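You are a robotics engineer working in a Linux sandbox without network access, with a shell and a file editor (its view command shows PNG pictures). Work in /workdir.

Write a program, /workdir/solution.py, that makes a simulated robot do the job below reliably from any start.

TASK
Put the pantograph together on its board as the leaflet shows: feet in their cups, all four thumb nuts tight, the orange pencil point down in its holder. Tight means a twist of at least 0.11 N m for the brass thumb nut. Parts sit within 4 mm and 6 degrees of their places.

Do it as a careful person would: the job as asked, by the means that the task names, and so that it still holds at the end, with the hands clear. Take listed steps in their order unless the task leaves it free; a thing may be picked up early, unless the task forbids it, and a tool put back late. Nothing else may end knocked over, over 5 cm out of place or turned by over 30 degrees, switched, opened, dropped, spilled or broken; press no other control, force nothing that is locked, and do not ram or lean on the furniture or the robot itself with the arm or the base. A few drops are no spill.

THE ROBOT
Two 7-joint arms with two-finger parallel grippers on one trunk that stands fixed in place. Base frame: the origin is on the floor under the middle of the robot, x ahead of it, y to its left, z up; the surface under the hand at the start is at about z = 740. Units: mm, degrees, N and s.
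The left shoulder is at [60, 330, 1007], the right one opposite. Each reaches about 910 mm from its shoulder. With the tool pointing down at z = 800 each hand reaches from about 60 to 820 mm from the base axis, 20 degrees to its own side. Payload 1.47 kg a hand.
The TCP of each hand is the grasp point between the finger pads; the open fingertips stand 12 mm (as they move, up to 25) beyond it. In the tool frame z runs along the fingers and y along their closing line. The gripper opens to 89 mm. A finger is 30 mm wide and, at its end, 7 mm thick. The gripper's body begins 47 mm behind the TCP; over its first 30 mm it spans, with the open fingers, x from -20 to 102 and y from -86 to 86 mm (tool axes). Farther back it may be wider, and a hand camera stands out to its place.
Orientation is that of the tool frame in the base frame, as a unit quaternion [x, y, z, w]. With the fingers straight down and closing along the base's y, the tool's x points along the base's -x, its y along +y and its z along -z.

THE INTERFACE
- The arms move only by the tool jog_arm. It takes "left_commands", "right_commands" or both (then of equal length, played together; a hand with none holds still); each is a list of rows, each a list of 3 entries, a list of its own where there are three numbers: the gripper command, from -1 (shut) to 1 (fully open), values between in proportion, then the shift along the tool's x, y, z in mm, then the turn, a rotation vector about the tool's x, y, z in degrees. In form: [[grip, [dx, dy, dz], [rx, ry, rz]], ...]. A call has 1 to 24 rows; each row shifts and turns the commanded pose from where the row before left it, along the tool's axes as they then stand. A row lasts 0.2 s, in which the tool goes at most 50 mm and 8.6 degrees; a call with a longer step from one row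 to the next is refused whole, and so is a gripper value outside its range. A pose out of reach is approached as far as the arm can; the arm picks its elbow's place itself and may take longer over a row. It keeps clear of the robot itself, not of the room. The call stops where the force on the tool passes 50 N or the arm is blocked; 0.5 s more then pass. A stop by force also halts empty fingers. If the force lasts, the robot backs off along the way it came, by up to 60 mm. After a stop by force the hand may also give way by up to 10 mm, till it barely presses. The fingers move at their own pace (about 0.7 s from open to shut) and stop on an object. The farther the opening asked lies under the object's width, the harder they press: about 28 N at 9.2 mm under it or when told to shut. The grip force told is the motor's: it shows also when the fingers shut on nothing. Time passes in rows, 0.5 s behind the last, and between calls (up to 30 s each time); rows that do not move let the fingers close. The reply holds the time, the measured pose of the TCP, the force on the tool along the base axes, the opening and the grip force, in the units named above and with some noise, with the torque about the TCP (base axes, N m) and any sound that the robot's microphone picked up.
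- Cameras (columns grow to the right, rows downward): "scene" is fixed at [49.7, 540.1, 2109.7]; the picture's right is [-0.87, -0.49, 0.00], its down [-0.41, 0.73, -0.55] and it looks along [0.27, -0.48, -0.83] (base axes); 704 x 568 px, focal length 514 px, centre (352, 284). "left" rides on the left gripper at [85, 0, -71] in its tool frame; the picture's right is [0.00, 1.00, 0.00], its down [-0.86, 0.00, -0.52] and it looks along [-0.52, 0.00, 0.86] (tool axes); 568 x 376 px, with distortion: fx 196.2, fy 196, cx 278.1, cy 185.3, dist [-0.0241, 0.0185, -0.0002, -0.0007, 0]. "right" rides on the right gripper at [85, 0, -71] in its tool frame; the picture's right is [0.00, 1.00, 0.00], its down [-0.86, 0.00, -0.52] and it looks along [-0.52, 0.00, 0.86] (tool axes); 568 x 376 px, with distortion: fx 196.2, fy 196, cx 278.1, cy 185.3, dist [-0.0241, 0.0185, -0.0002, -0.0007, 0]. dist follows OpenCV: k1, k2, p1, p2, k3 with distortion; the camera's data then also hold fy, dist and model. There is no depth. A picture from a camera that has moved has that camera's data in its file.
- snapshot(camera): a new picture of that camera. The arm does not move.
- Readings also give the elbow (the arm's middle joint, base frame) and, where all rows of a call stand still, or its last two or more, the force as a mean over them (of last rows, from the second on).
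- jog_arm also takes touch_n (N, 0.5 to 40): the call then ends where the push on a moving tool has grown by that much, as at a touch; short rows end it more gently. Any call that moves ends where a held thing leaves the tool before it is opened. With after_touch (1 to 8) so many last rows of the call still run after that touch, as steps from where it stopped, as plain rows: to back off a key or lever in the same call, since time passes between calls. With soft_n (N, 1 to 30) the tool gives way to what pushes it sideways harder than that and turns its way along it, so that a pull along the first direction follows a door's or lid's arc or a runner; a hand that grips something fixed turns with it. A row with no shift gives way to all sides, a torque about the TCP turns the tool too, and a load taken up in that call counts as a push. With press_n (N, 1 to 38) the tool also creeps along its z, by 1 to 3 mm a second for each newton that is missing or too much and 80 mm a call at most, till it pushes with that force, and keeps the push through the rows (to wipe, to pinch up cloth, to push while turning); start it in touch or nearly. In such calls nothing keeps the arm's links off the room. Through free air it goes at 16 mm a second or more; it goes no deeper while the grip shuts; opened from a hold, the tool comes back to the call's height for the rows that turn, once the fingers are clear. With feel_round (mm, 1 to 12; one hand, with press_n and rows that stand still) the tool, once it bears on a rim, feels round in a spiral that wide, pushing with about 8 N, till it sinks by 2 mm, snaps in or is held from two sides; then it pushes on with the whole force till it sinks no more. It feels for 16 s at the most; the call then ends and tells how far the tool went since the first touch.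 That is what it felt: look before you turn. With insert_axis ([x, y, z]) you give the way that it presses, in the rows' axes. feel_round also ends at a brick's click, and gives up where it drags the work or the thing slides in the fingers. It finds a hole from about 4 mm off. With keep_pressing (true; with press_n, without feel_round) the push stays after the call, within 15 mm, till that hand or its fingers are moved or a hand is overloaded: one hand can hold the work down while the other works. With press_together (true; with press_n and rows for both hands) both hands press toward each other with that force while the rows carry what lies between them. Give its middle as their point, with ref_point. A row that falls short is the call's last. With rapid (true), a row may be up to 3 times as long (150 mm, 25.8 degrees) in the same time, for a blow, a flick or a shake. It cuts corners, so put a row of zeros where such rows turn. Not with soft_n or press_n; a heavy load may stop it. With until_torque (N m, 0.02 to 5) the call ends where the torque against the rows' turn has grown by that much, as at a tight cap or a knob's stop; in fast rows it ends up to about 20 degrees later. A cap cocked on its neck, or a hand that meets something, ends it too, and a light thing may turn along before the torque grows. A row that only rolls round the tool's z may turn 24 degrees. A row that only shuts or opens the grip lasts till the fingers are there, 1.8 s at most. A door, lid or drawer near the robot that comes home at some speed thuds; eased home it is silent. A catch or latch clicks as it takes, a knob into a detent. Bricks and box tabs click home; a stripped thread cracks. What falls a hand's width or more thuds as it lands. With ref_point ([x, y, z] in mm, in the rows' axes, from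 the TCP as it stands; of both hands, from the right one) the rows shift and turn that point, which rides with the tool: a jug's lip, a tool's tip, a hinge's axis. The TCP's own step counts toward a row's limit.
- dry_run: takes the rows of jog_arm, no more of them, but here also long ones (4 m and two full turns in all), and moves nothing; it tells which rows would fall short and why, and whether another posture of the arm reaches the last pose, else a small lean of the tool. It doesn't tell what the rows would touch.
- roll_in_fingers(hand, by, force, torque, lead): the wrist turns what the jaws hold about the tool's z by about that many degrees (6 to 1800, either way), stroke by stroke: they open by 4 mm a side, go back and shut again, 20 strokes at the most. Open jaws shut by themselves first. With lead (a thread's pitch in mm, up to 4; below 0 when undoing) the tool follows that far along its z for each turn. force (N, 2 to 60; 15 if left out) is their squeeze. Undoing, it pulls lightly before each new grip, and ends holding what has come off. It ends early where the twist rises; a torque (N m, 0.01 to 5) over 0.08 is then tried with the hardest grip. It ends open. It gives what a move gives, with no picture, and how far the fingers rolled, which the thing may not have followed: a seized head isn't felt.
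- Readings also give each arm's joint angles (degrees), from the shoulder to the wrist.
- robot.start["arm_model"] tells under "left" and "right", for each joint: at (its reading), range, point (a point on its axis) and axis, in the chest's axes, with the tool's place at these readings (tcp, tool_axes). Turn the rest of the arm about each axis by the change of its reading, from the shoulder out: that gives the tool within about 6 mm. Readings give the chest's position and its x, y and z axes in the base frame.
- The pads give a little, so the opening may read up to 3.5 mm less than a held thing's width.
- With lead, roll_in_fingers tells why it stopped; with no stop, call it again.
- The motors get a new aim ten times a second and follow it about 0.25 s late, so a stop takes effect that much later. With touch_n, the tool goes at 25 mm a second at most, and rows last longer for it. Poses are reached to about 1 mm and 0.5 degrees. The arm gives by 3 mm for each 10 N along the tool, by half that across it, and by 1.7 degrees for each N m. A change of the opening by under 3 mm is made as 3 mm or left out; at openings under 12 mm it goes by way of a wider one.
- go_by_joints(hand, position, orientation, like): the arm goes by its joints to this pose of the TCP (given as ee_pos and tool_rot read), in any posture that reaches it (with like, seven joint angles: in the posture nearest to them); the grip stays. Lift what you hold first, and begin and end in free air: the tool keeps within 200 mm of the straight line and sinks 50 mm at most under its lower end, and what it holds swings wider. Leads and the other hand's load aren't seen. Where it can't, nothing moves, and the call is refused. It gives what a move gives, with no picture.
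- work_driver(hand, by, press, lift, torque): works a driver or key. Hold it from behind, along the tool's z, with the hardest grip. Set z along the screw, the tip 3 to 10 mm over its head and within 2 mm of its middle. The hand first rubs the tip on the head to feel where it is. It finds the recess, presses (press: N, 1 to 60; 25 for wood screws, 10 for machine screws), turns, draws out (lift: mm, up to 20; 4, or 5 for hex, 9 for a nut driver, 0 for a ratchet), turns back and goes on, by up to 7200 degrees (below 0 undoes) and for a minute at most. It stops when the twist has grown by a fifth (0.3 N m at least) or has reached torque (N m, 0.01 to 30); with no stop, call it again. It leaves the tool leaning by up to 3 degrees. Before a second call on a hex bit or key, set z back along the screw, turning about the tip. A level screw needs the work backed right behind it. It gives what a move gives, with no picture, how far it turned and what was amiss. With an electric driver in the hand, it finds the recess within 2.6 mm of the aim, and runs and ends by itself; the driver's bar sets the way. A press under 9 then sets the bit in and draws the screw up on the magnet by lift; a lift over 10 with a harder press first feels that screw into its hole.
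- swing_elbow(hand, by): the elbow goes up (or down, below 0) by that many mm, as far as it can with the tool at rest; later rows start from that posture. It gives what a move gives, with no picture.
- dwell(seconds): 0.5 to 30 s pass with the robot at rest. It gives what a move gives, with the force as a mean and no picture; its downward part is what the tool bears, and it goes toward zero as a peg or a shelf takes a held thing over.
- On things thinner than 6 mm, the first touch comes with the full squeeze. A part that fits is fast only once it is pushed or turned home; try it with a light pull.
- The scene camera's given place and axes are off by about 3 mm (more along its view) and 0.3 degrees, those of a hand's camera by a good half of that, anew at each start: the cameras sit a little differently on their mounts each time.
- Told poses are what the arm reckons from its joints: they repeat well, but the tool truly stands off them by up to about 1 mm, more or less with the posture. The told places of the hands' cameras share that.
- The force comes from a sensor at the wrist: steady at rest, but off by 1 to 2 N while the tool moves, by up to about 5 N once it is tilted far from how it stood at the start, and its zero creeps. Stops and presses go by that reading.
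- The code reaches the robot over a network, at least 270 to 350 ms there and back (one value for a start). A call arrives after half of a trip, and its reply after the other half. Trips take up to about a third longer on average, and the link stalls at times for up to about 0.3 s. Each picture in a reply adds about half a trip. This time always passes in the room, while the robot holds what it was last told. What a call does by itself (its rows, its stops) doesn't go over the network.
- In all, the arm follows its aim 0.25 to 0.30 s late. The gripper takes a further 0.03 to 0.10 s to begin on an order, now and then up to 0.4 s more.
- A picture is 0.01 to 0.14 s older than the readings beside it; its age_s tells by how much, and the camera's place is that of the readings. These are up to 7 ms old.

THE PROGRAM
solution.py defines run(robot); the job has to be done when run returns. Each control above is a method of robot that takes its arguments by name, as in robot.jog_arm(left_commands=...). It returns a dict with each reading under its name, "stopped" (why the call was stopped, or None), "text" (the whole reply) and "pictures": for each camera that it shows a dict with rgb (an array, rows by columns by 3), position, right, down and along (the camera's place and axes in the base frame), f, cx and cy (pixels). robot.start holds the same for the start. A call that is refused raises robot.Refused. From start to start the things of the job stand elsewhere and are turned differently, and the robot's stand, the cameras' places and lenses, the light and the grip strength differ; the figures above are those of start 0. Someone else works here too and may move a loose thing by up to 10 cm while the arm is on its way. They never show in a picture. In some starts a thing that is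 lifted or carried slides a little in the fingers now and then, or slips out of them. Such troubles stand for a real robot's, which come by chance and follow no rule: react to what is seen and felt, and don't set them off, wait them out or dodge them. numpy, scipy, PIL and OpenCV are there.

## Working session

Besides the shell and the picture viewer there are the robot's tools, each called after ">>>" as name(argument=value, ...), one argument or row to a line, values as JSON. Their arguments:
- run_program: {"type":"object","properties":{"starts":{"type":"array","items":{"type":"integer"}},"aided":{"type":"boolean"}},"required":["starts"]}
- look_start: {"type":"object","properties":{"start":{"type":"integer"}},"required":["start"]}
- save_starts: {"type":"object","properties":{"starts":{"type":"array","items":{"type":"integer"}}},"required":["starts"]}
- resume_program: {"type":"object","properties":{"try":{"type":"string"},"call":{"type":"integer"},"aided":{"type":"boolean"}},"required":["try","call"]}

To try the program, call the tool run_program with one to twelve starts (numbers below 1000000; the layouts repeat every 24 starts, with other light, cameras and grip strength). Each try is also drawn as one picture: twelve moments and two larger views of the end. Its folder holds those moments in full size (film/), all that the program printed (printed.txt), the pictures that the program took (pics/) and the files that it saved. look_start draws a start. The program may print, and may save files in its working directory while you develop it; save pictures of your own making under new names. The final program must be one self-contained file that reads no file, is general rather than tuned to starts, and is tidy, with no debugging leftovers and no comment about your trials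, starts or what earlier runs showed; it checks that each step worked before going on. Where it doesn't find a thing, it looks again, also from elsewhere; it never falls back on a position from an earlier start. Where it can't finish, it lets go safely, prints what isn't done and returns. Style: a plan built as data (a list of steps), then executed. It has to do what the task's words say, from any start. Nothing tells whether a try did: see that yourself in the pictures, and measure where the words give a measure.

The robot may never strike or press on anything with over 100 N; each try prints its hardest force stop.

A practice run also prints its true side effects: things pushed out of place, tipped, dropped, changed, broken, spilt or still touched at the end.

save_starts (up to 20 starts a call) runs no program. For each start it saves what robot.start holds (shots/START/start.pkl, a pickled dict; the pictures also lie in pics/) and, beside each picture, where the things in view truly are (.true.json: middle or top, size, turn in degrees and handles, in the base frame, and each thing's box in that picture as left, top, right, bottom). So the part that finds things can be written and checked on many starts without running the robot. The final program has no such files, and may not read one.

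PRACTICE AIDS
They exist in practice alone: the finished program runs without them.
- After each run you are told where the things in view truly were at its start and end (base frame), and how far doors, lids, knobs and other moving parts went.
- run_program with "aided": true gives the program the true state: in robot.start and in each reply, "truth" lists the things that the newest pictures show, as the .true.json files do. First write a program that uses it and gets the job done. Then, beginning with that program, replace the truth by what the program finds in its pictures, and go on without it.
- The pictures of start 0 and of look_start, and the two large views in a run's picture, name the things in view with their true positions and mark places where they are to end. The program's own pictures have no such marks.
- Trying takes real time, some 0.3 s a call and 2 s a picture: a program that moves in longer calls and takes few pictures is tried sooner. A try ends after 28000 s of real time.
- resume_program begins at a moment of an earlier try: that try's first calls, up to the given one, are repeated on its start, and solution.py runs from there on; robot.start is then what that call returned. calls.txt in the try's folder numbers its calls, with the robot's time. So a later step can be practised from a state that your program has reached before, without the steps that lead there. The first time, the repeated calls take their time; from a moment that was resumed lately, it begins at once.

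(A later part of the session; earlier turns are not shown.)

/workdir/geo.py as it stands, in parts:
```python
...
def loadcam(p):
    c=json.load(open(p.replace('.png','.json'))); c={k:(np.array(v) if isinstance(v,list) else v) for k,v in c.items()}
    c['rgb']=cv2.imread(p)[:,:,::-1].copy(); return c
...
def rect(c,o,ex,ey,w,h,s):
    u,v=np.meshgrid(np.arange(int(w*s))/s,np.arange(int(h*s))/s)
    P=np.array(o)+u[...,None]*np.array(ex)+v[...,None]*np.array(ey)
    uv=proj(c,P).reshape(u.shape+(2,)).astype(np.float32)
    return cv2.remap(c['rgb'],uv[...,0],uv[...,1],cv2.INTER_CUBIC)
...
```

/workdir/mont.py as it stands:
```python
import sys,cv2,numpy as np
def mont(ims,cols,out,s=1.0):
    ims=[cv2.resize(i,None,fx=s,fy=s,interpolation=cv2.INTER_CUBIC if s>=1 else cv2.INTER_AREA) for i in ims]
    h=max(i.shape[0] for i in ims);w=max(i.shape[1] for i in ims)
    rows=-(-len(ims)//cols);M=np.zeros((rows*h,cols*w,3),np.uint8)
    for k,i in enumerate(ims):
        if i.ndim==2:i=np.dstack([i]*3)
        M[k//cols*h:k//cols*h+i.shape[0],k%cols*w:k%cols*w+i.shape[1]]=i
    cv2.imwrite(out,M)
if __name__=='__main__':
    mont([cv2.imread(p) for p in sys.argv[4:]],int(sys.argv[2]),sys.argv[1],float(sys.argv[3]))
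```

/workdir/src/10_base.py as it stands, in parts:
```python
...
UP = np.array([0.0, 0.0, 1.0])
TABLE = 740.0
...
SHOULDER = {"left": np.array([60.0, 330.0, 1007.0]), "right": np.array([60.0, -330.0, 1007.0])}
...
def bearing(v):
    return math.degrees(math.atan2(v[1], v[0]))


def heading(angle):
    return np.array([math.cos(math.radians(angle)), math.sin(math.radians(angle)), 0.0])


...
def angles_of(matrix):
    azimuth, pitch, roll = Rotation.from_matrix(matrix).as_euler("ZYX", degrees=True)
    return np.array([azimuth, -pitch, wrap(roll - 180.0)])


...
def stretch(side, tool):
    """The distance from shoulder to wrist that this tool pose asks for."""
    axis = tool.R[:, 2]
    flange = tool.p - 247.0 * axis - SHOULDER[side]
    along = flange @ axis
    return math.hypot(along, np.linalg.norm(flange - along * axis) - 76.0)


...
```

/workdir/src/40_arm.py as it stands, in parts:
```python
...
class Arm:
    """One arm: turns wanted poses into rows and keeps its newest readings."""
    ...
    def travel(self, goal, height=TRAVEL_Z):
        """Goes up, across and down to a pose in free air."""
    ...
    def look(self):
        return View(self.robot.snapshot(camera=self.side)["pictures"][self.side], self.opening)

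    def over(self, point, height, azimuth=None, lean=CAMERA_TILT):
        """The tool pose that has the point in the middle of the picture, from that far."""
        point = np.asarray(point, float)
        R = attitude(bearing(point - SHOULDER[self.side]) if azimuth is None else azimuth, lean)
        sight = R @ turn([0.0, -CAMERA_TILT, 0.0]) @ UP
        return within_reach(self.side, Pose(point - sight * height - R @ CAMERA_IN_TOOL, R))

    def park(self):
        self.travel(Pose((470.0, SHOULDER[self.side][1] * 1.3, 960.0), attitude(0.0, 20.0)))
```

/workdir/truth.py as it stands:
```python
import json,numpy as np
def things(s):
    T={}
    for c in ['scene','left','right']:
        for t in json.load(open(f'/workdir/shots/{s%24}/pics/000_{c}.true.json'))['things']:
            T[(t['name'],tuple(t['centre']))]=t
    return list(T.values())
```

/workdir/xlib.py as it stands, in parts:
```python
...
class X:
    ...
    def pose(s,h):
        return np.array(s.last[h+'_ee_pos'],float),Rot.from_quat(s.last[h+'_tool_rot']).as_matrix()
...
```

>>> run_program(
  starts=[1,3,5,6],
)

```text
start 1: the program ran to its end; ended at 38 s after 20 calls; force stops 0; side effects: none; picture: runs/007_start1/film.png
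truly, at the start (base frame, mm): pantograph board middle [658.0, 76.0, 760.0], turned 87.0 degrees; red pantograph bar middle [668.0, 425.0, 768.0], turned -10.0 degrees; green pantograph bar middle [619.0, 354.0, 768.0], turned -7.0 degrees; blue pantograph bar middle [627.0, -192.0, 770.0], turned -11.0 degrees; yellow pantograph bar middle [696.0, -252.0, 773.0], turned -3.0 degrees; jumbo pencil middle [688.0, 483.0, 801.0], turned -100.0 degrees; brass thumb nut middle [819.0, -375.0, 748.0], turned 16.0 degrees; brass thumb nut middle [593.0, -346.0, 752.0], turned 5.0 degrees; brass thumb nut middle [778.0, -267.0, 757.0], turned 25.0 degrees; brass thumb nut middle [773.0, -343.0, 757.0], turned -10.0 degrees; upper bar board middle [696.0, -252.0, 755.0], turned -93.0 degrees
truly, at the end (base frame, mm): pantograph board middle [658.0, 76.0, 760.0], turned 87.0 degrees; red pantograph bar middle [668.0, 425.0, 768.0], turned -10.0 degrees; green pantograph bar middle [619.0, 354.0, 768.0], turned -7.0 degrees; blue pantograph bar middle [627.0, -192.0, 770.0], turned -11.0 degrees; yellow pantograph bar middle [696.0, -252.0, 773.0], turned -3.0 degrees; jumbo pencil middle [688.0, 483.0, 801.0], turned -100.0 degrees; brass thumb nut middle [593.0, -346.0, 752.0], turned 5.0 degrees; brass thumb nut middle [778.0, -267.0, 757.0], turned 25.0 degrees; lower bar board middle [668.0, 425.0, 765.0], turned -100.0 degrees; upper bar board middle [696.0, -252.0, 755.0], turned -93.0 degrees
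truly, parts that move: pink mailer front wall turns from 90 (shut) to 0 (open) degrees: 0 at the start, 0 to 0 on the way, 0 at the end
[543.5 420.2 945.1] [  5.  -10.  -15.9 144.2  12.6  15.  -22.6] 12.5
[683.7 400.2 944.6] [  7.2  14.9 -14.2 115.1  19.2  20.4 -21.7] 14.8
[683.9 130.9 945.2] [ 41.3  21.2 -24.  107.4  -5.3  23.7  25.3] 18.5
[544.7 110.  945. ] [ 56.7  -1.1 -30.4 132.1 -35.   24.2  55.3] 21.5
[ 534.4 -360.3  945.4] [ 22.2 -14.4 -27.8 147.5 -12.6  14.5   4.5] 27.0
[ 694.3 -339.9  945.2] [ 25.3  17.4 -27.1 113.4  20.4  20.9 -15.8] 29.5
[684.5 -99.5 945. ] [ 54.   25.9 -35.5 104.1   4.9  25.6  21.1] 32.4
[ 534.2 -120.8  943.9] [ 77.9  -5.3 -51.9 134.5 -41.9  25.6  59.4] 34.7

start 3: the program ran to its end; ended at 38 s after 20 calls; force stops 0; side effects: none; picture: runs/007_start3/film.png
truly, at the start (base frame, mm): pantograph board middle [726.0, 65.0, 760.0], turned -91.0 degrees; red pantograph bar middle [699.0, 375.0, 768.0], turned 2.0 degrees; green pantograph bar middle [701.0, 315.0, 768.0], turned 2.0 degrees; blue pantograph bar middle [816.0, -200.0, 767.0], turned 2.0 degrees; yellow pantograph bar middle [685.0, -260.0, 773.0], turned 0.0 degrees; jumbo pencil middle [706.0, 436.0, 801.0], turned -88.0 degrees; brass thumb nut middle [571.0, -362.0, 752.0], turned 0.0 degrees; brass thumb nut middle [623.0, -374.0, 748.0], turned -174.0 degrees; brass thumb nut middle [546.0, -256.0, 757.0], turned 83.0 degrees; brass thumb nut middle [670.0, -361.0, 752.0], turned -1.0 degrees; upper bar board middle [685.0, -260.0, 755.0], turned -90.0 degrees
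truly, at the end (base frame, mm): pantograph board middle [726.0, 65.0, 760.0], turned -91.0 degrees; red pantograph bar middle [699.0, 375.0, 768.0], turned 2.0 degrees; green pantograph bar middle [701.0, 315.0, 768.0], turned 2.0 degrees; blue pantograph bar middle [816.0, -200.0, 767.0], turned 2.0 degrees; yellow pantograph bar middle [685.0, -260.0, 773.0], turned 0.0 degrees; jumbo pencil middle [706.0, 436.0, 801.0], turned -88.0 degrees; brass thumb nut middle [571.0, -362.0, 752.0], turned 0.0 degrees; brass thumb nut middle [623.0, -374.0, 748.0], turned -174.0 degrees; brass thumb nut middle [546.0, -256.0, 757.0], turned 83.0 degrees; brass thumb nut middle [670.0, -361.0, 752.0], turned -1.0 degrees; lower bar board middle [699.0, 375.0, 765.0], turned -88.0 degrees; upper bar board middle [685.0, -260.0, 755.0], turned -90.0 degrees
[543.7 419.6 945.2] [  5.4 -10.  -16.2 144.1  11.5  15.1 -21.5] 12.6
[684.2 399.5 945.1] [  7.7  15.  -14.6 114.9  18.7  20.5 -21. ] 14.8
[683.6 129.7 945.1] [ 42.2  21.3 -24.8 107.3  -5.3  23.9  25.6] 17.9
[543.6 110.4 945.1] [ 58.2  -1.3 -31.7 132.2 -36.   24.5  56.3] 20.2
[ 533.8 -359.8  944.8] [ 22.9 -14.5 -28.5 147.5 -13.7  14.9   5.6] 25.1
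[ 693.9 -340.2  946. ] [ 28.8  17.8 -30.8 113.4  23.1  21.3 -17.6] 28.3
[ 685.5 -101.2  945.6] [ 56.3  26.7 -38.2 103.9   8.2  25.8  18.8] 31.8
[ 534.8 -119.7  946. ] [ 84.8  -6.3 -58.4 134.  -43.   26.7  60.3] 35.0

start 5: the program ran to its end; ended at 38 s after 20 calls; force stops 0; side effects: none; picture: runs/007_start5/film.png
truly, at the start (base frame, mm): pantograph board middle [717.0, 89.0, 760.0], turned -88.0 degrees; red pantograph bar middle [727.0, 450.0, 768.0], turned 0.0 degrees; green pantograph bar middle [708.0, 365.0, 764.0], turned 169.0 degrees; blue pantograph bar middle [735.0, -150.0, 770.0], turned 0.0 degrees; yellow pantograph bar middle [735.0, -210.0, 773.0], turned 0.0 degrees; jumbo pencil middle [737.0, 511.0, 801.0], turned -90.0 degrees; brass thumb nut middle [596.0, -335.0, 748.0], turned -21.0 degrees; brass thumb nut middle [713.0, -313.0, 752.0], turned 175.0 degrees; brass thumb nut middle [617.0, -212.0, 757.0], turned -164.0 degrees; brass thumb nut middle [883.0, -244.0, 752.0], turned -117.0 degrees; upper bar board middle [735.0, -210.0, 755.0], turned -90.0 degrees
truly, at the end (base frame, mm): pantograph board middle [717.0, 89.0, 760.0], turned -88.0 degrees; red pantograph bar middle [727.0, 450.0, 768.0], turned 0.0 degrees; green pantograph bar middle [708.0, 365.0, 764.0], turned 169.0 degrees; blue pantograph bar middle [735.0, -150.0, 770.0], turned 0.0 degrees; yellow pantograph bar middle [735.0, -210.0, 773.0], turned 0.0 degrees; jumbo pencil middle [737.0, 511.0, 801.0], turned -90.0 degrees; brass thumb nut middle [596.0, -335.0, 748.0], turned -21.0 degrees; brass thumb nut middle [713.0, -313.0, 752.0], turned 175.0 degrees; brass thumb nut middle [617.0, -212.0, 757.0], turned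 -164.0 degrees; brass thumb nut middle [883.0, -244.0, 752.0], turned -117.0 degrees; lower bar board middle [727.0, 450.0, 765.0], turned -90.0 degrees; upper bar board middle [735.0, -210.0, 755.0], turned -90.0 degrees
[543.1 419.7 945. ] [  5.1 -10.  -15.9 144.   13.5  15.3 -23.5] 12.4
[683.1 401.1 944.8] [  7.5  14.8 -14.5 115.3  19.4  20.1 -21.8] 15.4
[683.6 130.9 945.7] [ 39.2  20.7 -21.7 107.5  -7.5  23.7  27.1] 19.0
[543.9 109.3 945.8] [ 53.4  -1.3 -27.  132.2 -35.4  24.4  55.9] 21.9
[ 534.2 -359.6  944.5] [ 23.4 -14.4 -29.  147.5 -13.9  14.7   5.8] 26.7
[ 693.8 -339.3  944.5] [ 29.2  18.1 -31.1 113.3  23.5  21.3 -17.9] 29.1
[684.2 -99.  944.6] [ 57.1  27.  -38.9 103.9   8.7  25.9  18.7] 32.0
[ 534.5 -120.   944.1] [ 87.   -6.4 -60.7 134.1 -43.8  26.6  60.9] 34.4

start 6: the program ran to its end; ended at 40 s after 20 calls; force stops 0; side effects: none; picture: runs/007_start6/film.png
truly, at the start (base frame, mm): pantograph board middle [702.0, 126.0, 760.0], turned -92.0 degrees; red pantograph bar middle [725.0, 449.0, 768.0], turned -2.0 degrees; green pantograph bar middle [723.0, 389.0, 768.0], turned -2.0 degrees; blue pantograph bar middle [683.0, -118.0, 752.0], turned -1.0 degrees; yellow pantograph bar middle [737.0, -225.0, 773.0], turned -3.0 degrees; jumbo pencil middle [736.0, 509.0, 801.0], turned -92.0 degrees; brass thumb nut middle [676.0, -197.0, 757.0], turned 63.0 degrees; brass thumb nut middle [687.0, -263.0, 757.0], turned -76.0 degrees; brass thumb nut middle [639.0, -299.0, 757.0], turned -13.0 degrees; brass thumb nut middle [843.0, -205.0, 757.0], turned -113.0 degrees
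truly, at the end (base frame, mm): pantograph board middle [702.0, 126.0, 760.0], turned -92.0 degrees; red pantograph bar middle [725.0, 449.0, 768.0], turned -2.0 degrees; green pantograph bar middle [723.0, 389.0, 768.0], turned -2.0 degrees; blue pantograph bar middle [683.0, -118.0, 752.0], turned -1.0 degrees; yellow pantograph bar middle [737.0, -225.0, 773.0], turned -3.0 degrees; jumbo pencil middle [736.0, 509.0, 801.0], turned -92.0 degrees; brass thumb nut middle [676.0, -197.0, 757.0], turned 63.0 degrees; brass thumb nut middle [687.0, -263.0, 757.0], turned -76.0 degrees; brass thumb nut middle [639.0, -299.0, 757.0], turned -13.0 degrees; brass thumb nut middle [843.0, -205.0, 757.0], turned -113.0 degrees; lower bar board middle [725.0, 449.0, 765.0], turned -92.0 degrees; upper bar board middle [737.0, -225.0, 755.0], turned -93.0 degrees
[544.5 419.8 945.2] [ 11.7 -10.2 -22.9 143.8   8.7  15.3 -19.8] 12.7
[683.9 400.9 945.8] [ 16.2  15.7 -23.7 114.4  24.7  21.7 -25.7] 15.7
[683.7 129.5 946.2] [ 49.3  22.7 -32.6 107.2   2.5  24.1  19.7] 18.9
[544.1 109.2 945.3] [ 71.2  -1.4 -44.7 132.  -35.5  24.7  55.6] 21.9
[ 534.6 -360.2  945.4] [ -3.4 -12.8   0.  147.5   8.1  14.5 -10.7] 26.9
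[ 694.3 -339.6  944.8] [ -1.8  15.4   1.  114.2   0.6  19.3  -1.6] 29.5
[ 685.5 -100.6  945.2] [ 26.6  21.9  -5.3 103.3 -20.9  27.2  38.4] 33.1
[ 535.3 -120.2  944.9] [ 32.2  -3.3  -6.6 134.8 -35.   23.7  54.7] 36.4
```

```bash
cd /workdir; python3 -c "
import glob,cv2
from mont import mont
ims=[]
for s in (1,3,5,6):
    f=sorted(glob.glob(f'runs/007_start{s}/pics/*.png'))[3:]
    ims+=[cv2.imread(f[i]) for i in (1,5,7)]
mont(ims,3,'v/a.png',1)
"
```

```text
(no output)
```

View /workdir/v/a.png

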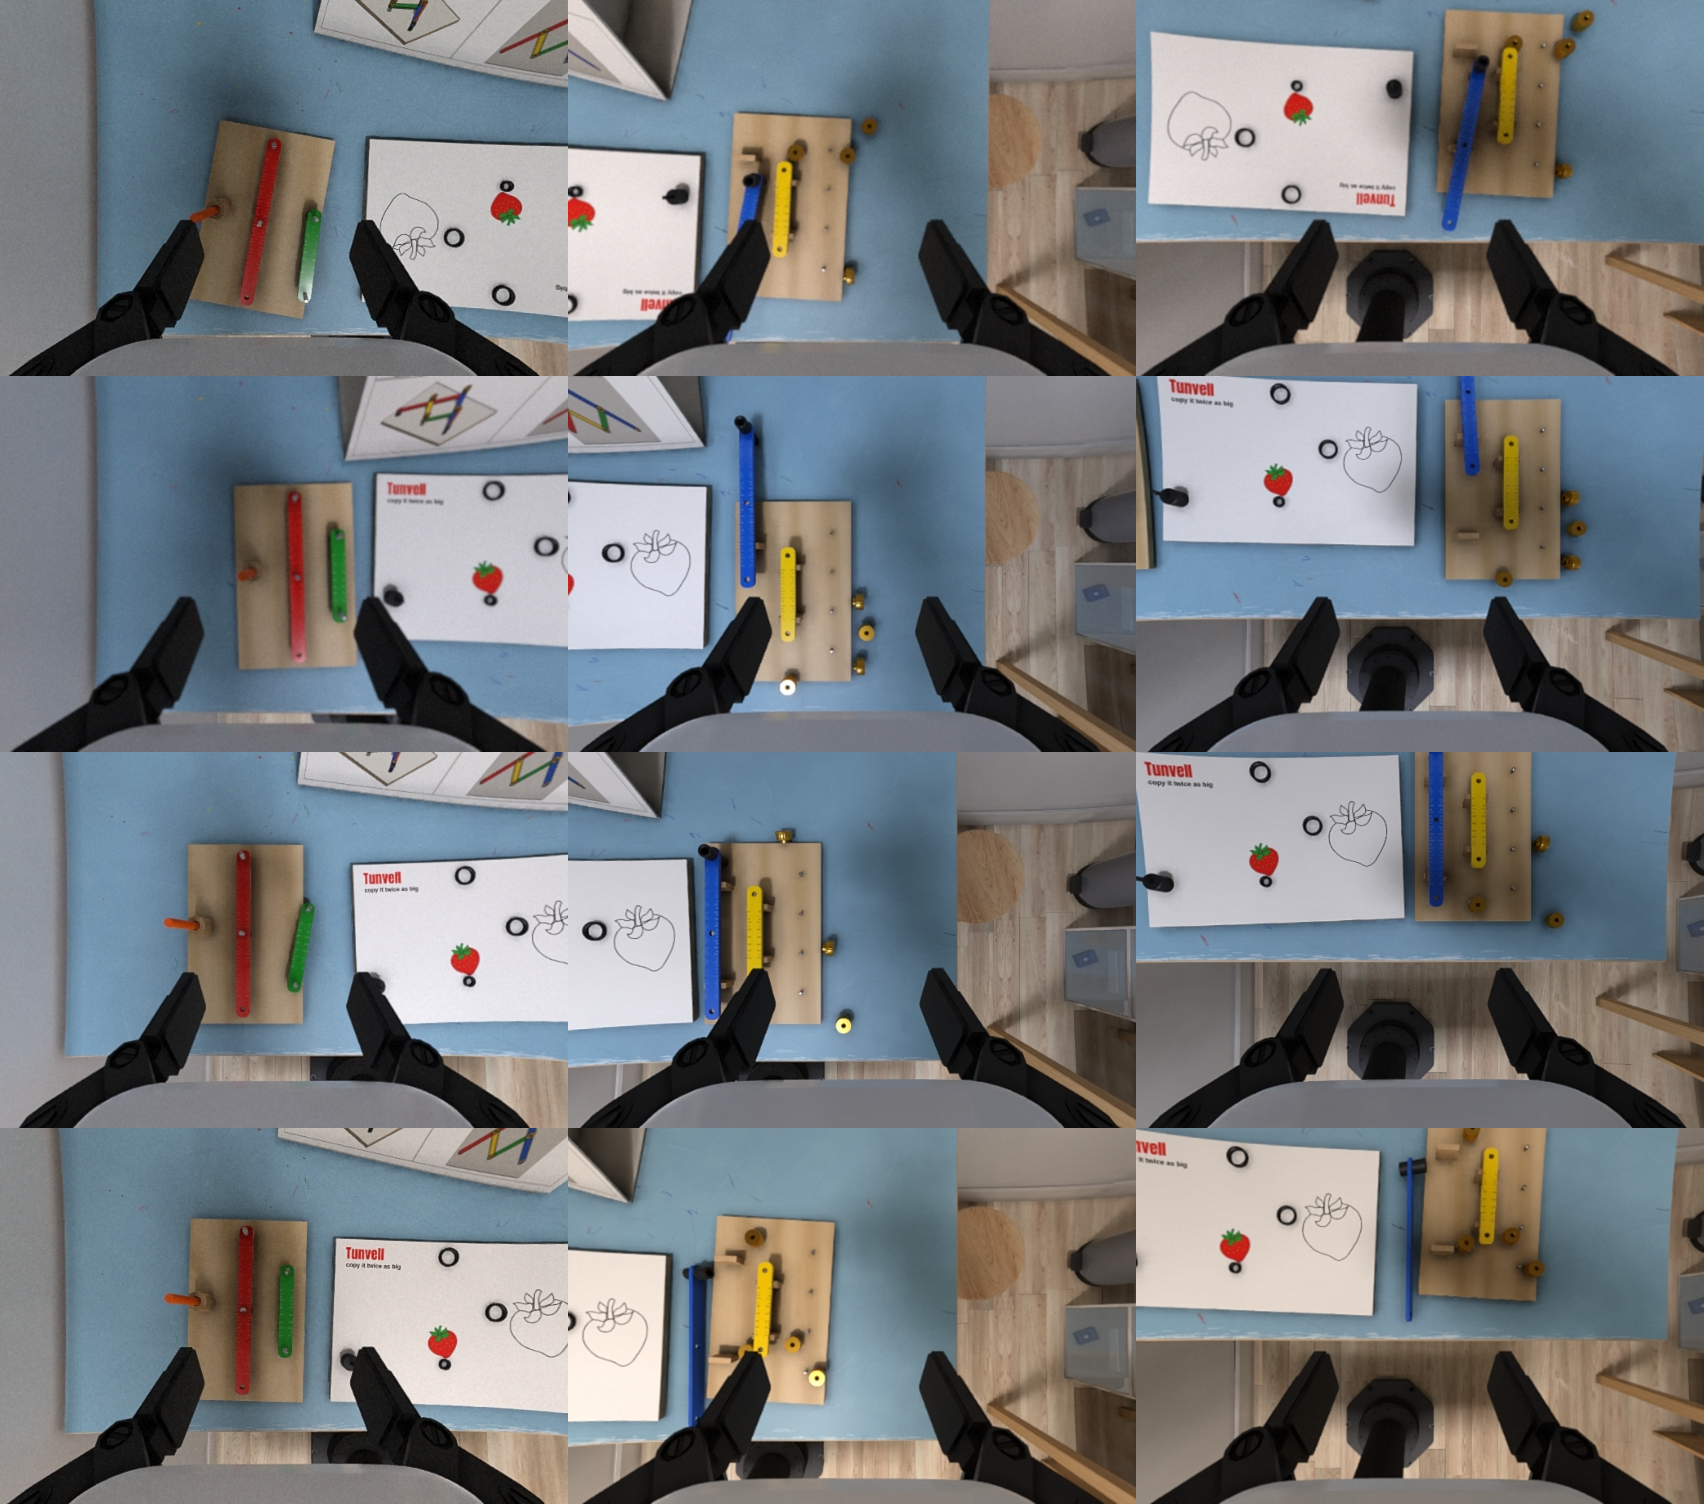

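```bash
cd /workdir; cat > e5.py <<'EOF'
import json
def run(robot):
    L,R=Arm(robot,'left'),Arm(robot,'right')
    T=robot.start['truth']; T=T['things'] if isinstance(T,dict) else T
    log=[]
    def shot(a,tag):
        v=a.look(); log.append((tag,v.pose.p.tolist(),a.opening))
    R.park()
    for a,pts in ((L,[(580,420),(720,400),(720,130),(580,110)]),(R,[(570,-120),(720,-100),(730,-340),(570,-360)])):
        for x,y in pts:
            a.travel(a.over((x,y,TABLE),310,0.0)); shot(a,'survey')
        for t in T:
            n=t['name']; c=np.array(t['centre'])
            if a is L and n=='pantograph board':
                for d in (-50,50):
                    a.travel(a.over(c+[-20,d,0],190,0.0),840); shot(a,'board')
            if 'board' in n or 'leaf' in n or (c[1]>0)!=(a is L): continue
            h=125 if 'nut' in n else 190 
            if 'pencil' in n: c=c+[0,0,40]; h=150
            c=c+UP*25
            az=bearing(c-SHOULDER[a.side])
            for d in (-30,30):
                a.travel(a.over(c+heading(az+90)*d-heading(az)*15,h,az),840 if a is R else 925); shot(a,n)
        a.park()
    json.dump(log,open('shots.json','w'))
EOF
cat src/10_base.py src/20_view.py src/40_arm.py e5.py > solution.py
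```

```text
(no output)
```

>>> run_program(
  starts=[27,29,30,18,22,4,8,7,11,19],
  aided=true,
)

```text
start 27: the program ran to its end; ended at 102 s after 60 calls; force stops 0; side effects: none; picture: runs/008_start27/film.png
truly, at the start (base frame, mm): pantograph board middle [726.0, 65.0, 760.0], turned -91.0 degrees; red pantograph bar middle [699.0, 375.0, 768.0], turned 2.0 degrees; green pantograph bar middle [701.0, 315.0, 768.0], turned 2.0 degrees; blue pantograph bar middle [816.0, -200.0, 767.0], turned 2.0 degrees; yellow pantograph bar middle [685.0, -260.0, 773.0], turned 0.0 degrees; jumbo pencil middle [706.0, 436.0, 801.0], turned -88.0 degrees; brass thumb nut middle [571.0, -362.0, 752.0], turned 0.0 degrees; brass thumb nut middle [623.0, -374.0, 748.0], turned -174.0 degrees; brass thumb nut middle [546.0, -256.0, 757.0], turned 83.0 degrees; brass thumb nut middle [670.0, -361.0, 752.0], turned -1.0 degrees; upper bar board middle [685.0, -260.0, 755.0], turned -90.0 degrees
truly, at the end (base frame, mm): pantograph board middle [726.0, 65.0, 760.0], turned -91.0 degrees; red pantograph bar middle [699.0, 375.0, 768.0], turned 2.0 degrees; green pantograph bar middle [701.0, 315.0, 768.0], turned 2.0 degrees; blue pantograph bar middle [816.0, -200.0, 767.0], turned 2.0 degrees; yellow pantograph bar middle [685.0, -260.0, 773.0], turned 0.0 degrees; jumbo pencil middle [706.0, 436.0, 801.0], turned -88.0 degrees; brass thumb nut middle [571.0, -362.0, 752.0], turned 0.0 degrees; brass thumb nut middle [623.0, -374.0, 748.0], turned -174.0 degrees; brass thumb nut middle [546.0, -256.0, 757.0], turned 83.0 degrees; brass thumb nut middle [670.0, -361.0, 752.0], turned -1.0 degrees; lower bar board middle [699.0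, 375.0, 765.0], turned -88.0 degrees; upper bar board middle [685.0, -260.0, 755.0], turned -90.0 degrees

start 29: the program ran to its end; ended at 102 s after 60 calls; force stops 0; side effects: none; picture: runs/008_start29/film.png
truly, at the start (base frame, mm): pantograph board middle [717.0, 89.0, 760.0], turned -88.0 degrees; red pantograph bar middle [727.0, 450.0, 768.0], turned 0.0 degrees; green pantograph bar middle [708.0, 365.0, 764.0], turned 169.0 degrees; blue pantograph bar middle [735.0, -150.0, 770.0], turned 0.0 degrees; yellow pantograph bar middle [735.0, -210.0, 773.0], turned 0.0 degrees; jumbo pencil middle [737.0, 511.0, 801.0], turned -90.0 degrees; brass thumb nut middle [596.0, -335.0, 748.0], turned -21.0 degrees; brass thumb nut middle [713.0, -313.0, 752.0], turned 175.0 degrees; brass thumb nut middle [617.0, -212.0, 757.0], turned -164.0 degrees; brass thumb nut middle [883.0, -244.0, 752.0], turned -117.0 degrees; upper bar board middle [735.0, -210.0, 755.0], turned -90.0 degrees; lower bar board middle [727.0, 450.0, 765.0], turned -90.0 degrees
truly, at the end (base frame, mm): pantograph board middle [717.0, 89.0, 760.0], turned -88.0 degrees; red pantograph bar middle [727.0, 450.0, 768.0], turned 0.0 degrees; green pantograph bar middle [708.0, 365.0, 764.0], turned 169.0 degrees; blue pantograph bar middle [735.0, -150.0, 770.0], turned 0.0 degrees; yellow pantograph bar middle [735.0, -210.0, 773.0], turned 0.0 degrees; jumbo pencil middle [737.0, 511.0, 801.0], turned -90.0 degrees; brass thumb nut middle [596.0, -335.0, 748.0], turned -21.0 degrees; brass thumb nut middle [713.0, -313.0, 752.0], turned 175.0 degrees; brass thumb nut middle [663.0, -261.0, 757.0], turned -156.0 degrees; lower bar board middle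 [727.0, 450.0, 765.0], turned -90.0 degrees; upper bar board middle [735.0, -210.0, 755.0], turned -90.0 degrees

start 30: the program ran to its end; ended at 92 s after 60 calls; force stops 0; side effects: none; picture: runs/008_start30/film.png
truly, at the start (base frame, mm): pantograph board middle [702.0, 126.0, 760.0], turned -92.0 degrees; red pantograph bar middle [725.0, 449.0, 768.0], turned -2.0 degrees; green pantograph bar middle [723.0, 389.0, 768.0], turned -2.0 degrees; blue pantograph bar middle [683.0, -118.0, 752.0], turned -1.0 degrees; yellow pantograph bar middle [737.0, -225.0, 773.0], turned -3.0 degrees; jumbo pencil middle [736.0, 509.0, 801.0], turned -92.0 degrees; brass thumb nut middle [676.0, -197.0, 757.0], turned 63.0 degrees; brass thumb nut middle [687.0, -263.0, 757.0], turned -76.0 degrees; brass thumb nut middle [639.0, -299.0, 757.0], turned -13.0 degrees; brass thumb nut middle [843.0, -205.0, 757.0], turned -113.0 degrees
truly, at the end (base frame, mm): pantograph board middle [702.0, 126.0, 760.0], turned -92.0 degrees; red pantograph bar middle [725.0, 449.0, 768.0], turned -2.0 degrees; green pantograph bar middle [723.0, 389.0, 768.0], turned -2.0 degrees; blue pantograph bar middle [683.0, -118.0, 752.0], turned -1.0 degrees; yellow pantograph bar middle [737.0, -225.0, 773.0], turned -3.0 degrees; jumbo pencil middle [736.0, 509.0, 801.0], turned -92.0 degrees; brass thumb nut middle [676.0, -197.0, 757.0], turned 63.0 degrees; brass thumb nut middle [687.0, -263.0, 757.0], turned -76.0 degrees; brass thumb nut middle [639.0, -299.0, 757.0], turned -13.0 degrees; brass thumb nut middle [843.0, -205.0, 757.0], turned -113.0 degrees; lower bar board middle [725.0, 449.0, 765.0], turned -92.0 degrees; upper bar board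 middle [737.0, -225.0, 755.0], turned -93.0 degrees

start 18: the program ran to its end; ended at 103 s after 60 calls; force stops 0; side effects: none; picture: runs/008_start18/film.png
truly, at the start (base frame, mm): pantograph board middle [677.0, 79.0, 760.0], turned 1.0 degrees; red pantograph bar middle [648.0, 353.0, 768.0], turned -6.0 degrees; green pantograph bar middle [685.0, 288.0, 768.0], turned -20.0 degrees; blue pantograph bar middle [685.0, -200.0, 770.0], turned 0.0 degrees; yellow pantograph bar middle [685.0, -260.0, 773.0], turned 0.0 degrees; jumbo pencil middle [664.0, 412.0, 801.0], turned -96.0 degrees; brass thumb nut middle [747.0, -320.0, 757.0], turned -4.0 degrees; brass thumb nut middle [600.0, -358.0, 752.0], turned 92.0 degrees; brass thumb nut middle [796.0, -381.0, 748.0], turned -19.0 degrees; brass thumb nut middle [658.0, -379.0, 748.0], turned 134.0 degrees; lower bar board middle [648.0, 353.0, 765.0], turned -96.0 degrees
truly, at the end (base frame, mm): pantograph board middle [677.0, 79.0, 760.0], turned 1.0 degrees; red pantograph bar middle [648.0, 353.0, 768.0], turned -6.0 degrees; green pantograph bar middle [685.0, 288.0, 768.0], turned -20.0 degrees; blue pantograph bar middle [685.0, -200.0, 770.0], turned 0.0 degrees; yellow pantograph bar middle [685.0, -260.0, 773.0], turned 0.0 degrees; jumbo pencil middle [664.0, 412.0, 801.0], turned -96.0 degrees; brass thumb nut middle [747.0, -320.0, 757.0], turned -4.0 degrees; brass thumb nut middle [600.0, -358.0, 752.0], turned 92.0 degrees; brass thumb nut middle [796.0, -381.0, 748.0], turned -19.0 degrees; brass thumb nut middle [658.0, -379.0, 748.0], turned 134.0 degrees; lower bar board middle [648.0, 353.0, 765.0], turned -96.0 degrees; upper bar board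 middle [685.0, -260.0, 755.0], turned -90.0 degrees

start 22: the program crashed; ended at 85 s after 52 calls; force stops 0; side effects: none; picture: runs/008_start22/film.png
truly, at the start (base frame, mm): pantograph board middle [674.0, 63.0, 760.0], turned -84.0 degrees; red pantograph bar middle [669.0, 402.0, 768.0], turned 8.0 degrees; green pantograph bar middle [678.0, 345.0, 768.0], turned -162.0 degrees; blue pantograph bar middle [665.0, -203.0, 770.0], turned 6.0 degrees; yellow pantograph bar middle [672.0, -263.0, 773.0], turned 6.0 degrees; jumbo pencil middle [669.0, 464.0, 801.0], turned -82.0 degrees; brass thumb nut middle [554.0, -342.0, 757.0], turned -161.0 degrees; brass thumb nut middle [652.0, -364.0, 752.0], turned -155.0 degrees; brass thumb nut middle [819.0, -245.0, 751.0], turned -136.0 degrees; brass thumb nut middle [764.0, -261.0, 757.0], turned 152.0 degrees; lower bar board middle [669.0, 402.0, 765.0], turned -82.0 degrees; upper bar board middle [672.0, -263.0, 755.0], turned -84.0 degrees
truly, at the end (base frame, mm): pantograph board middle [674.0, 63.0, 760.0], turned -84.0 degrees; red pantograph bar middle [669.0, 402.0, 768.0], turned 8.0 degrees; green pantograph bar middle [678.0, 345.0, 768.0], turned -162.0 degrees; blue pantograph bar middle [665.0, -203.0, 770.0], turned 6.0 degrees; yellow pantograph bar middle [672.0, -263.0, 773.0], turned 6.0 degrees; jumbo pencil middle [669.0, 464.0, 801.0], turned -82.0 degrees; brass thumb nut middle [652.0, -364.0, 752.0], turned -155.0 degrees; brass thumb nut middle [819.0, -245.0, 751.0], turned -136.0 degrees; brass thumb nut middle [764.0, -261.0, 757.0], turned 152.0 degrees; upper bar board middle [672.0, -263.0, 755.0], turned -84.0 degrees; lower bar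 board middle [669.0, 402.0, 765.0], turned -82.0 degrees; pantograph leaflet middle [992.0, 86.0, 873.0], turned -84.0 degrees
Traceback (most recent call last):
  File "solution.py", line 267, in run
    a.travel(a.over(c+heading(az+90)*d-heading(az)*15,h,az),840 if a is R else 925); shot(a,n)
    ~~~~~~~~^^^^^^^^^^^^^^^^^^^^^^^^^^^^^^^^^^^^^^^^^^^^^^^^^^^^^^^^^^^^^^^^^^^^^^^
  File "solution.py", line 226, in travel
    raise Trouble(f"the {self.side} hand did not get to {np.round(goal.p)}: {self.reply['stopped']}")
<run_path>.Trouble: the right hand did not get to [ 772. -280.  796.]: None

start 4: the program ran to its end; ended at 96 s after 60 calls; force stops 0; side effects: none; picture: runs/008_start4/film.png
truly, at the start (base frame, mm): pantograph board middle [694.0, 7.0, 760.0], turned -92.0 degrees; red pantograph bar middle [604.0, 392.0, 768.0], turned 2.0 degrees; green pantograph bar middle [662.0, 237.0, 759.0], turned 8.0 degrees; blue pantograph bar middle [692.0, -243.0, 770.0], turned 2.0 degrees; yellow pantograph bar middle [650.0, -299.0, 773.0], turned 0.0 degrees; jumbo pencil middle [676.0, 430.0, 801.0], turned -91.0 degrees; brass thumb nut middle [547.0, -336.0, 757.0], turned -64.0 degrees; brass thumb nut middle [799.0, -316.0, 750.0], turned 158.0 degrees; brass thumb nut middle [551.0, -408.0, 748.0], turned -97.0 degrees; brass thumb nut middle [651.0, -321.0, 757.0], turned 92.0 degrees; upper bar board middle [650.0, -299.0, 755.0], turned -90.0 degrees
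truly, at the end (base frame, mm): pantograph board middle [694.0, 7.0, 760.0], turned -92.0 degrees; red pantograph bar middle [604.0, 392.0, 768.0], turned 2.0 degrees; green pantograph bar middle [662.0, 237.0, 759.0], turned 8.0 degrees; blue pantograph bar middle [692.0, -243.0, 770.0], turned 2.0 degrees; yellow pantograph bar middle [650.0, -299.0, 773.0], turned 0.0 degrees; jumbo pencil middle [676.0, 430.0, 801.0], turned -91.0 degrees; brass thumb nut middle [547.0, -336.0, 757.0], turned -64.0 degrees; brass thumb nut middle [799.0, -316.0, 750.0], turned 158.0 degrees; brass thumb nut middle [551.0, -408.0, 748.0], turned -97.0 degrees; brass thumb nut middle [651.0, -321.0, 757.0], turned 92.0 degrees; lower bar board middle [665.0, 370.0, 765.0], turned -91.0 degrees; upper bar board middle [650.0, -299.0, 755.0], turned -90.0 degrees

start 8: the program ran to its end; ended at 101 s after 60 calls; force stops 0; side effects: none; picture: runs/008_start8/film.png
truly, at the start (base frame, mm): pantograph board middle [707.0, 47.0, 760.0], turned -88.0 degrees; red pantograph bar middle [700.0, 388.0, 768.0], turned 1.0 degrees; green pantograph bar middle [766.0, 276.0, 759.0], turned 175.0 degrees; blue pantograph bar middle [671.0, -198.0, 770.0], turned 1.0 degrees; yellow pantograph bar middle [672.0, -258.0, 773.0], turned 1.0 degrees; jumbo pencil middle [708.0, 449.0, 801.0], turned -89.0 degrees; brass thumb nut middle [827.0, -382.0, 748.0], turned -175.0 degrees; brass thumb nut middle [628.0, -358.0, 750.0], turned 51.0 degrees; brass thumb nut middle [586.0, -256.0, 757.0], turned -43.0 degrees; brass thumb nut middle [583.0, -305.0, 757.0], turned -141.0 degrees; upper bar board middle [672.0, -258.0, 755.0], turned -89.0 degrees
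truly, at the end (base frame, mm): pantograph board middle [707.0, 47.0, 760.0], turned -88.0 degrees; red pantograph bar middle [700.0, 388.0, 768.0], turned 1.0 degrees; green pantograph bar middle [766.0, 276.0, 759.0], turned 175.0 degrees; blue pantograph bar middle [671.0, -198.0, 770.0], turned 1.0 degrees; yellow pantograph bar middle [672.0, -258.0, 773.0], turned 1.0 degrees; jumbo pencil middle [708.0, 449.0, 801.0], turned -89.0 degrees; brass thumb nut middle [827.0, -382.0, 748.0], turned -175.0 degrees; brass thumb nut middle [628.0, -358.0, 750.0], turned 51.0 degrees; brass thumb nut middle [586.0, -256.0, 757.0], turned -43.0 degrees; brass thumb nut middle [583.0, -305.0, 757.0], turned -141.0 degrees; lower bar board middle [700.0, 388.0, 765.0], turned -89.0 degrees; upper bar board middle [672.0, -258.0, 755.0], turned -89.0 degrees

start 7: the program ran to its end; ended at 95 s after 60 calls; force stops 0; side effects: none; picture: runs/008_start7/film.png
truly, at the start (base frame, mm): pantograph board middle [664.0, 119.0, 760.0], turned -87.0 degrees; red pantograph bar middle [722.0, 460.0, 768.0], turned -6.0 degrees; green pantograph bar middle [775.0, 398.0, 768.0], turned -172.0 degrees; blue pantograph bar middle [533.0, -214.0, 751.0], turned -88.0 degrees; yellow pantograph bar middle [706.0, -198.0, 773.0], turned 1.0 degrees; jumbo pencil middle [738.0, 520.0, 801.0], turned -96.0 degrees; brass thumb nut middle [822.0, -333.0, 748.0], turned -21.0 degrees; brass thumb nut middle [769.0, -334.0, 748.0], turned 178.0 degrees; brass thumb nut middle [602.0, -216.0, 757.0], turned -28.0 degrees; brass thumb nut middle [678.0, -314.0, 748.0], turned -102.0 degrees; upper bar board middle [706.0, -198.0, 755.0], turned -89.0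 degrees
truly, at the end (base frame, mm): pantograph board middle [664.0, 119.0, 760.0], turned -87.0 degrees; red pantograph bar middle [722.0, 460.0, 768.0], turned -6.0 degrees; green pantograph bar middle [775.0, 398.0, 768.0], turned -172.0 degrees; blue pantograph bar middle [533.0, -214.0, 751.0], turned -88.0 degrees; yellow pantograph bar middle [706.0, -198.0, 773.0], turned 1.0 degrees; jumbo pencil middle [738.0, 520.0, 801.0], turned -96.0 degrees; brass thumb nut middle [602.0, -216.0, 757.0], turned -28.0 degrees; brass thumb nut middle [678.0, -314.0, 748.0], turned -102.0 degrees; lower bar board middle [722.0, 460.0, 765.0], turned -96.0 degrees; upper bar board middle [706.0, -198.0, 755.0], turned -89.0 degrees

start 11: the program ran to its end; ended at 98 s after 60 calls; force stops 0; side effects: none; picture: runs/008_start11/film.png
truly, at the start (base frame, mm): pantograph board middle [682.0, 3.0, 760.0], turned 4.0 degrees; red pantograph bar middle [707.0, 366.0, 768.0], turned -8.0 degrees; green pantograph bar middle [702.0, 295.0, 768.0], turned 174.0 degrees; blue pantograph bar middle [671.0, -211.0, 756.0], turned 179.0 degrees; yellow pantograph bar middle [678.0, -310.0, 773.0], turned -6.0 degrees; jumbo pencil middle [725.0, 425.0, 801.0], turned -98.0 degrees; brass thumb nut middle [630.0, -268.0, 757.0], turned -18.0 degrees; brass thumb nut middle [802.0, -395.0, 757.0], turned -119.0 degrees; brass thumb nut middle [657.0, -370.0, 757.0], turned 99.0 degrees; brass thumb nut middle [793.0, -345.0, 757.0], turned 82.0 degrees; upper bar board middle [678.0, -310.0, 755.0], turned -96.0 degrees; lower bar board middle [707.0, 366.0, 765.0], turned -98.0 degrees
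truly, at the end (base frame, mm): pantograph board middle [682.0, 3.0, 760.0], turned 4.0 degrees; red pantograph bar middle [707.0, 366.0, 768.0], turned -8.0 degrees; green pantograph bar middle [702.0, 295.0, 768.0], turned 174.0 degrees; blue pantograph bar middle [671.0, -211.0, 756.0], turned 179.0 degrees; yellow pantograph bar middle [678.0, -310.0, 773.0], turned -6.0 degrees; jumbo pencil middle [725.0, 425.0, 801.0], turned -98.0 degrees; brass thumb nut middle [630.0, -268.0, 757.0], turned -18.0 degrees; brass thumb nut middle [657.0, -370.0, 757.0], turned 99.0 degrees; upper bar board middle [678.0, -310.0, 755.0], turned -96.0 degrees; lower bar board middle [707.0, 366.0, 765.0], turned -98.0 degrees

start 19: the program ran to its end; ended at 94 s after 60 calls; force stops 0; side effects: none; picture: runs/008_start19/film.png
truly, at the start (base frame, mm): pantograph board middle [686.0, -32.0, 760.0], turned 176.0 degrees; red pantograph bar middle [711.0, 353.0, 768.0], turned 5.0 degrees; green pantograph bar middle [689.0, 247.0, 764.0], turned 157.0 degrees; blue pantograph bar middle [685.0, -250.0, 770.0], turned 0.0 degrees; yellow pantograph bar middle [685.0, -310.0, 773.0], turned 0.0 degrees; jumbo pencil middle [715.0, 414.0, 801.0], turned -85.0 degrees; brass thumb nut middle [822.0, -424.0, 748.0], turned 75.0 degrees; brass thumb nut middle [724.0, -387.0, 757.0], turned 146.0 degrees; brass thumb nut middle [589.0, -339.0, 757.0], turned 88.0 degrees; brass thumb nut middle [535.0, -364.0, 752.0], turned 90.0 degrees; upper bar board middle [685.0, -310.0, 755.0], turned -90.0 degrees
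truly, at the end (base frame, mm): pantograph board middle [686.0, -32.0, 760.0], turned 176.0 degrees; red pantograph bar middle [711.0, 353.0, 768.0], turned 5.0 degrees; green pantograph bar middle [689.0, 247.0, 764.0], turned 157.0 degrees; blue pantograph bar middle [685.0, -250.0, 770.0], turned 0.0 degrees; yellow pantograph bar middle [685.0, -310.0, 773.0], turned 0.0 degrees; jumbo pencil middle [715.0, 414.0, 801.0], turned -85.0 degrees; brass thumb nut middle [724.0, -387.0, 757.0], turned 146.0 degrees; brass thumb nut middle [589.0, -339.0, 757.0], turned 88.0 degrees; brass thumb nut middle [535.0, -364.0, 752.0], turned 90.0 degrees; upper bar board middle [685.0, -310.0, 755.0], turned -90.0 degrees; lower bar board middle [711.0, 353.0, 765.0], turned -85.0 degrees
```

```bash
cd /workdir; cat > ds.py <<'EOF'
import glob,json,os,numpy as np
from geo import *
from truth import things
def shots(run):
    f=sorted(glob.glob(f'{run}/pics/*.png'))[3:]
    p=f'{run}/shots.json'
    tags=[t[0] for t in json.load(open(p))] if os.path.exists(p) else ['survey']*8+['?']*len(f)
    return [(t,p.split('_')[-1][:-4],loadcam(p)) for t,p in zip(tags,f)]
EOF
python3 -c "
from ds import *
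from mont import mont
ims=[]
for s in (27,29,18,22,4,8,19):
    S=shots(f'runs/008_start{s}')
    for t in things(s):
        if 'nut' in t['name'] and (t['tilt']>0 or s==27):
            c=np.array(t['centre'])
            v=sorted([x[2] for x in S],key=lambda v:np.linalg.norm(v['position']-c-[0,0,100]))[:2]
            for k in v:
                im=rect(k,c+[25,25,0],[0,-1,0],[-1,0,0],50,50,4)[:,:,::-1].copy()
                cv2.putText(im,f'{s} y{t[\"yaw\"]:.0f} t{t[\"tilt\"]}',(2,12),0,0.45,(255,255,255)); ims.append(im)
mont(ims,8,'v/a.png')
"
cat > e6.py <<'EOF'
def run(robot):
    R=Arm(robot,'right'); print(R.tool.p,R.joints,angles_of(R.tool.R))
    c=np.array([819,-245,776.]);az=bearing(c-SHOULDER['right'])
    for d in (-30,30):
        g=R.over(c+heading(az+90)*d-heading(az)*15,125,az)
        try: R.travel(g,840)
        except Trouble as e: print(e)
        print(g.p,stretch('right',g),R.tool.p,R.joints,R.reply['text'][:300])
EOF
cat src/10_base.py src/20_view.py src/40_arm.py e6.py > solution.py; tail -4 runs/008_start22/calls.txt
```

```text
49 78.8 s snapshot
50 81.2 s jog_arm
51 81.7 s snapshot
52 84.5 s jog_arm
```

View /workdir/v/a.png

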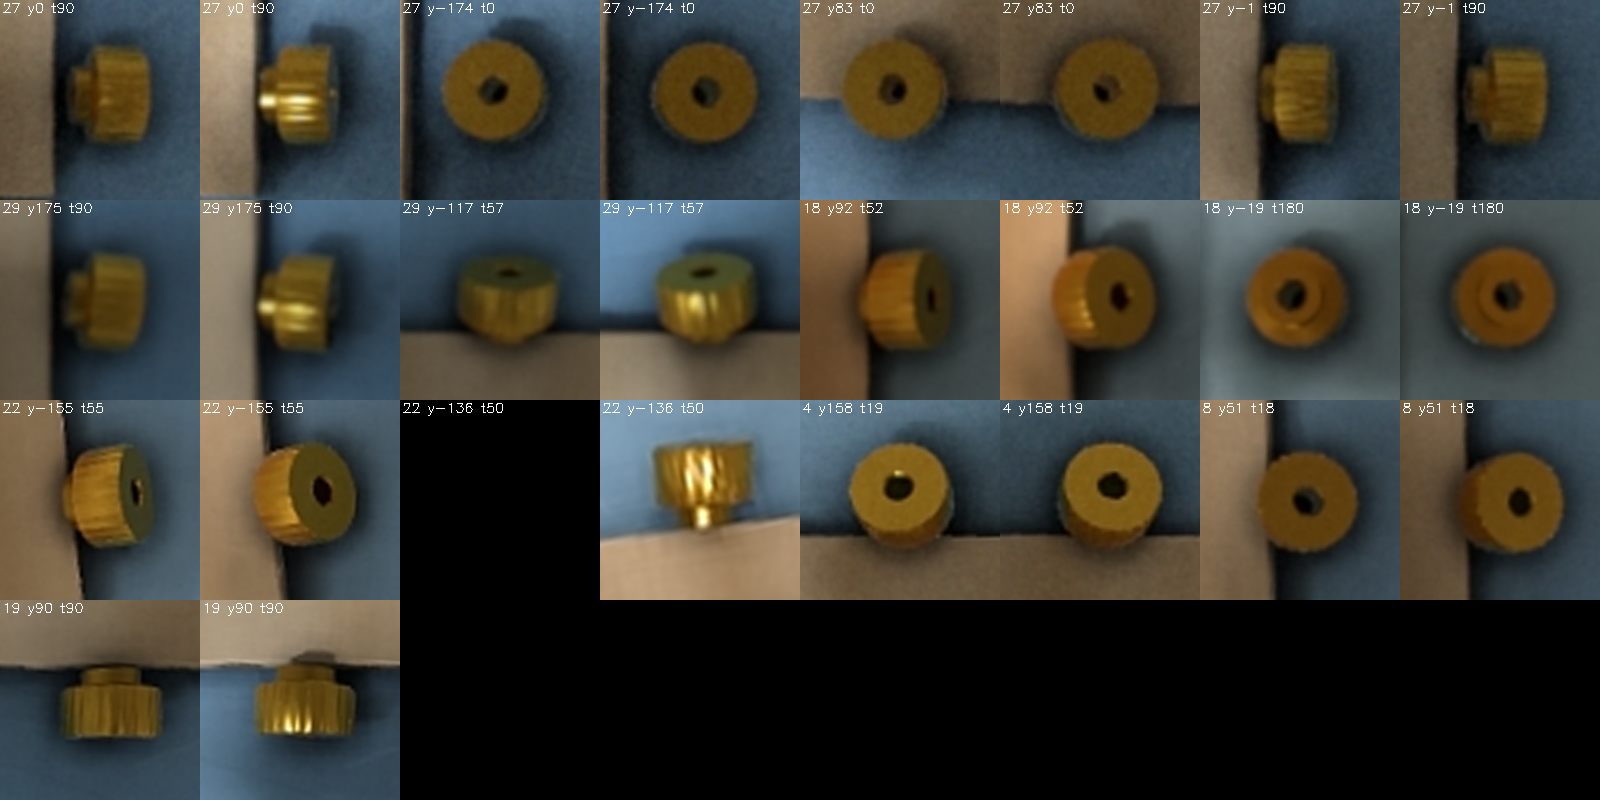

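>>> resume_program(
  try="008_start22",
  call=50,
)

```text
start 22: the program ran to its end; ended at 86 s after 2 calls; force stops 0; side effects: none; picture: runs/009_start22/film.png
truly, at the start (base frame, mm): pantograph board middle [674.0, 63.0, 760.0], turned -84.0 degrees; red pantograph bar middle [669.0, 402.0, 768.0], turned 8.0 degrees; green pantograph bar middle [678.0, 345.0, 768.0], turned -162.0 degrees; blue pantograph bar middle [665.0, -203.0, 770.0], turned 6.0 degrees; yellow pantograph bar middle [672.0, -263.0, 773.0], turned 6.0 degrees; jumbo pencil middle [669.0, 464.0, 801.0], turned -82.0 degrees; brass thumb nut middle [554.0, -342.0, 757.0], turned -161.0 degrees; brass thumb nut middle [652.0, -364.0, 752.0], turned -155.0 degrees; brass thumb nut middle [819.0, -245.0, 751.0], turned -136.0 degrees; brass thumb nut middle [764.0, -261.0, 757.0], turned 152.0 degrees; lower bar board middle [669.0, 402.0, 765.0], turned -82.0 degrees; upper bar board middle [672.0, -263.0, 755.0], turned -84.0 degrees
truly, at the end (base frame, mm): pantograph board middle [674.0, 63.0, 760.0], turned -84.0 degrees; red pantograph bar middle [669.0, 402.0, 768.0], turned 8.0 degrees; green pantograph bar middle [678.0, 345.0, 768.0], turned -162.0 degrees; blue pantograph bar middle [665.0, -203.0, 770.0], turned 6.0 degrees; yellow pantograph bar middle [672.0, -263.0, 773.0], turned 6.0 degrees; jumbo pencil middle [669.0, 464.0, 801.0], turned -82.0 degrees; brass thumb nut middle [652.0, -364.0, 752.0], turned -155.0 degrees; brass thumb nut middle [819.0, -245.0, 751.0], turned -136.0 degrees; brass thumb nut middle [764.0, -261.0, 757.0], turned 152.0 degrees; upper bar board middle [672.0, -263.0, 755.0], turned -84.0 degrees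; lower bar board middle [669.0, 402.0, 765.0], turned -82.0 degrees; pantograph leaflet middle [992.0, 86.0, 873.0], turned -84.0 degrees
[ 601.9 -331.7  797.5] [-38.8  41.3  57.8 120.9  84.3 -36.2 -90.9] [-3.19457393 31.10494528 -0.06263513]
the right hand did not get to [ 772. -280.  796.]: None
[ 771.63830119 -280.49154947  796.26823301] 522.0840480518502 [ 767.  -282.8  839.8] [  -7.2   77.7   69.1   29.1  105.7  -60.8 -164. ] clock: 83.9
left_ee_pos: [469.4, 429.3, 959.8]
left_tool_rot: [0.985, -0.001, 0.173, -0.001]
left_force: [-1.0, -0.3, 1.6]
left_ft_torque: [0.04, -0.04, 0.0]
left_grip_width: 88.7
left_gripper_force: 0.1
left_joint angles: [30.6, -29.5, -44.5, 145.1, -25.3, 39.3, 3.7]
left_elbow: [-17.0, 419.0, 1280
the right hand did not get to [ 765. -221.  796.]: None
[ 764.9606773  -220.86429615  796.26823301] 522.0840480518502 [ 764.8 -250.9  839.9] [  -4.3   79.    74.5   28.8   98.9  -62.6 -160.8] clock: 85.4
left_ee_pos: [469.3, 429.5, 959.7]
left_tool_rot: [0.985, -0.001, 0.173, -0.001]
left_force: [-1.0, -0.1, 1.5]
left_ft_torque: [0.02, -0.04, 0.0]
left_grip_width: 88.7
left_gripper_force: 0.1
left_joint angles: [30.6, -29.5, -44.5, 145.1, -25.3, 39.3, 3.7]
left_elbow: [-17.9, 418.9, 1280
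```

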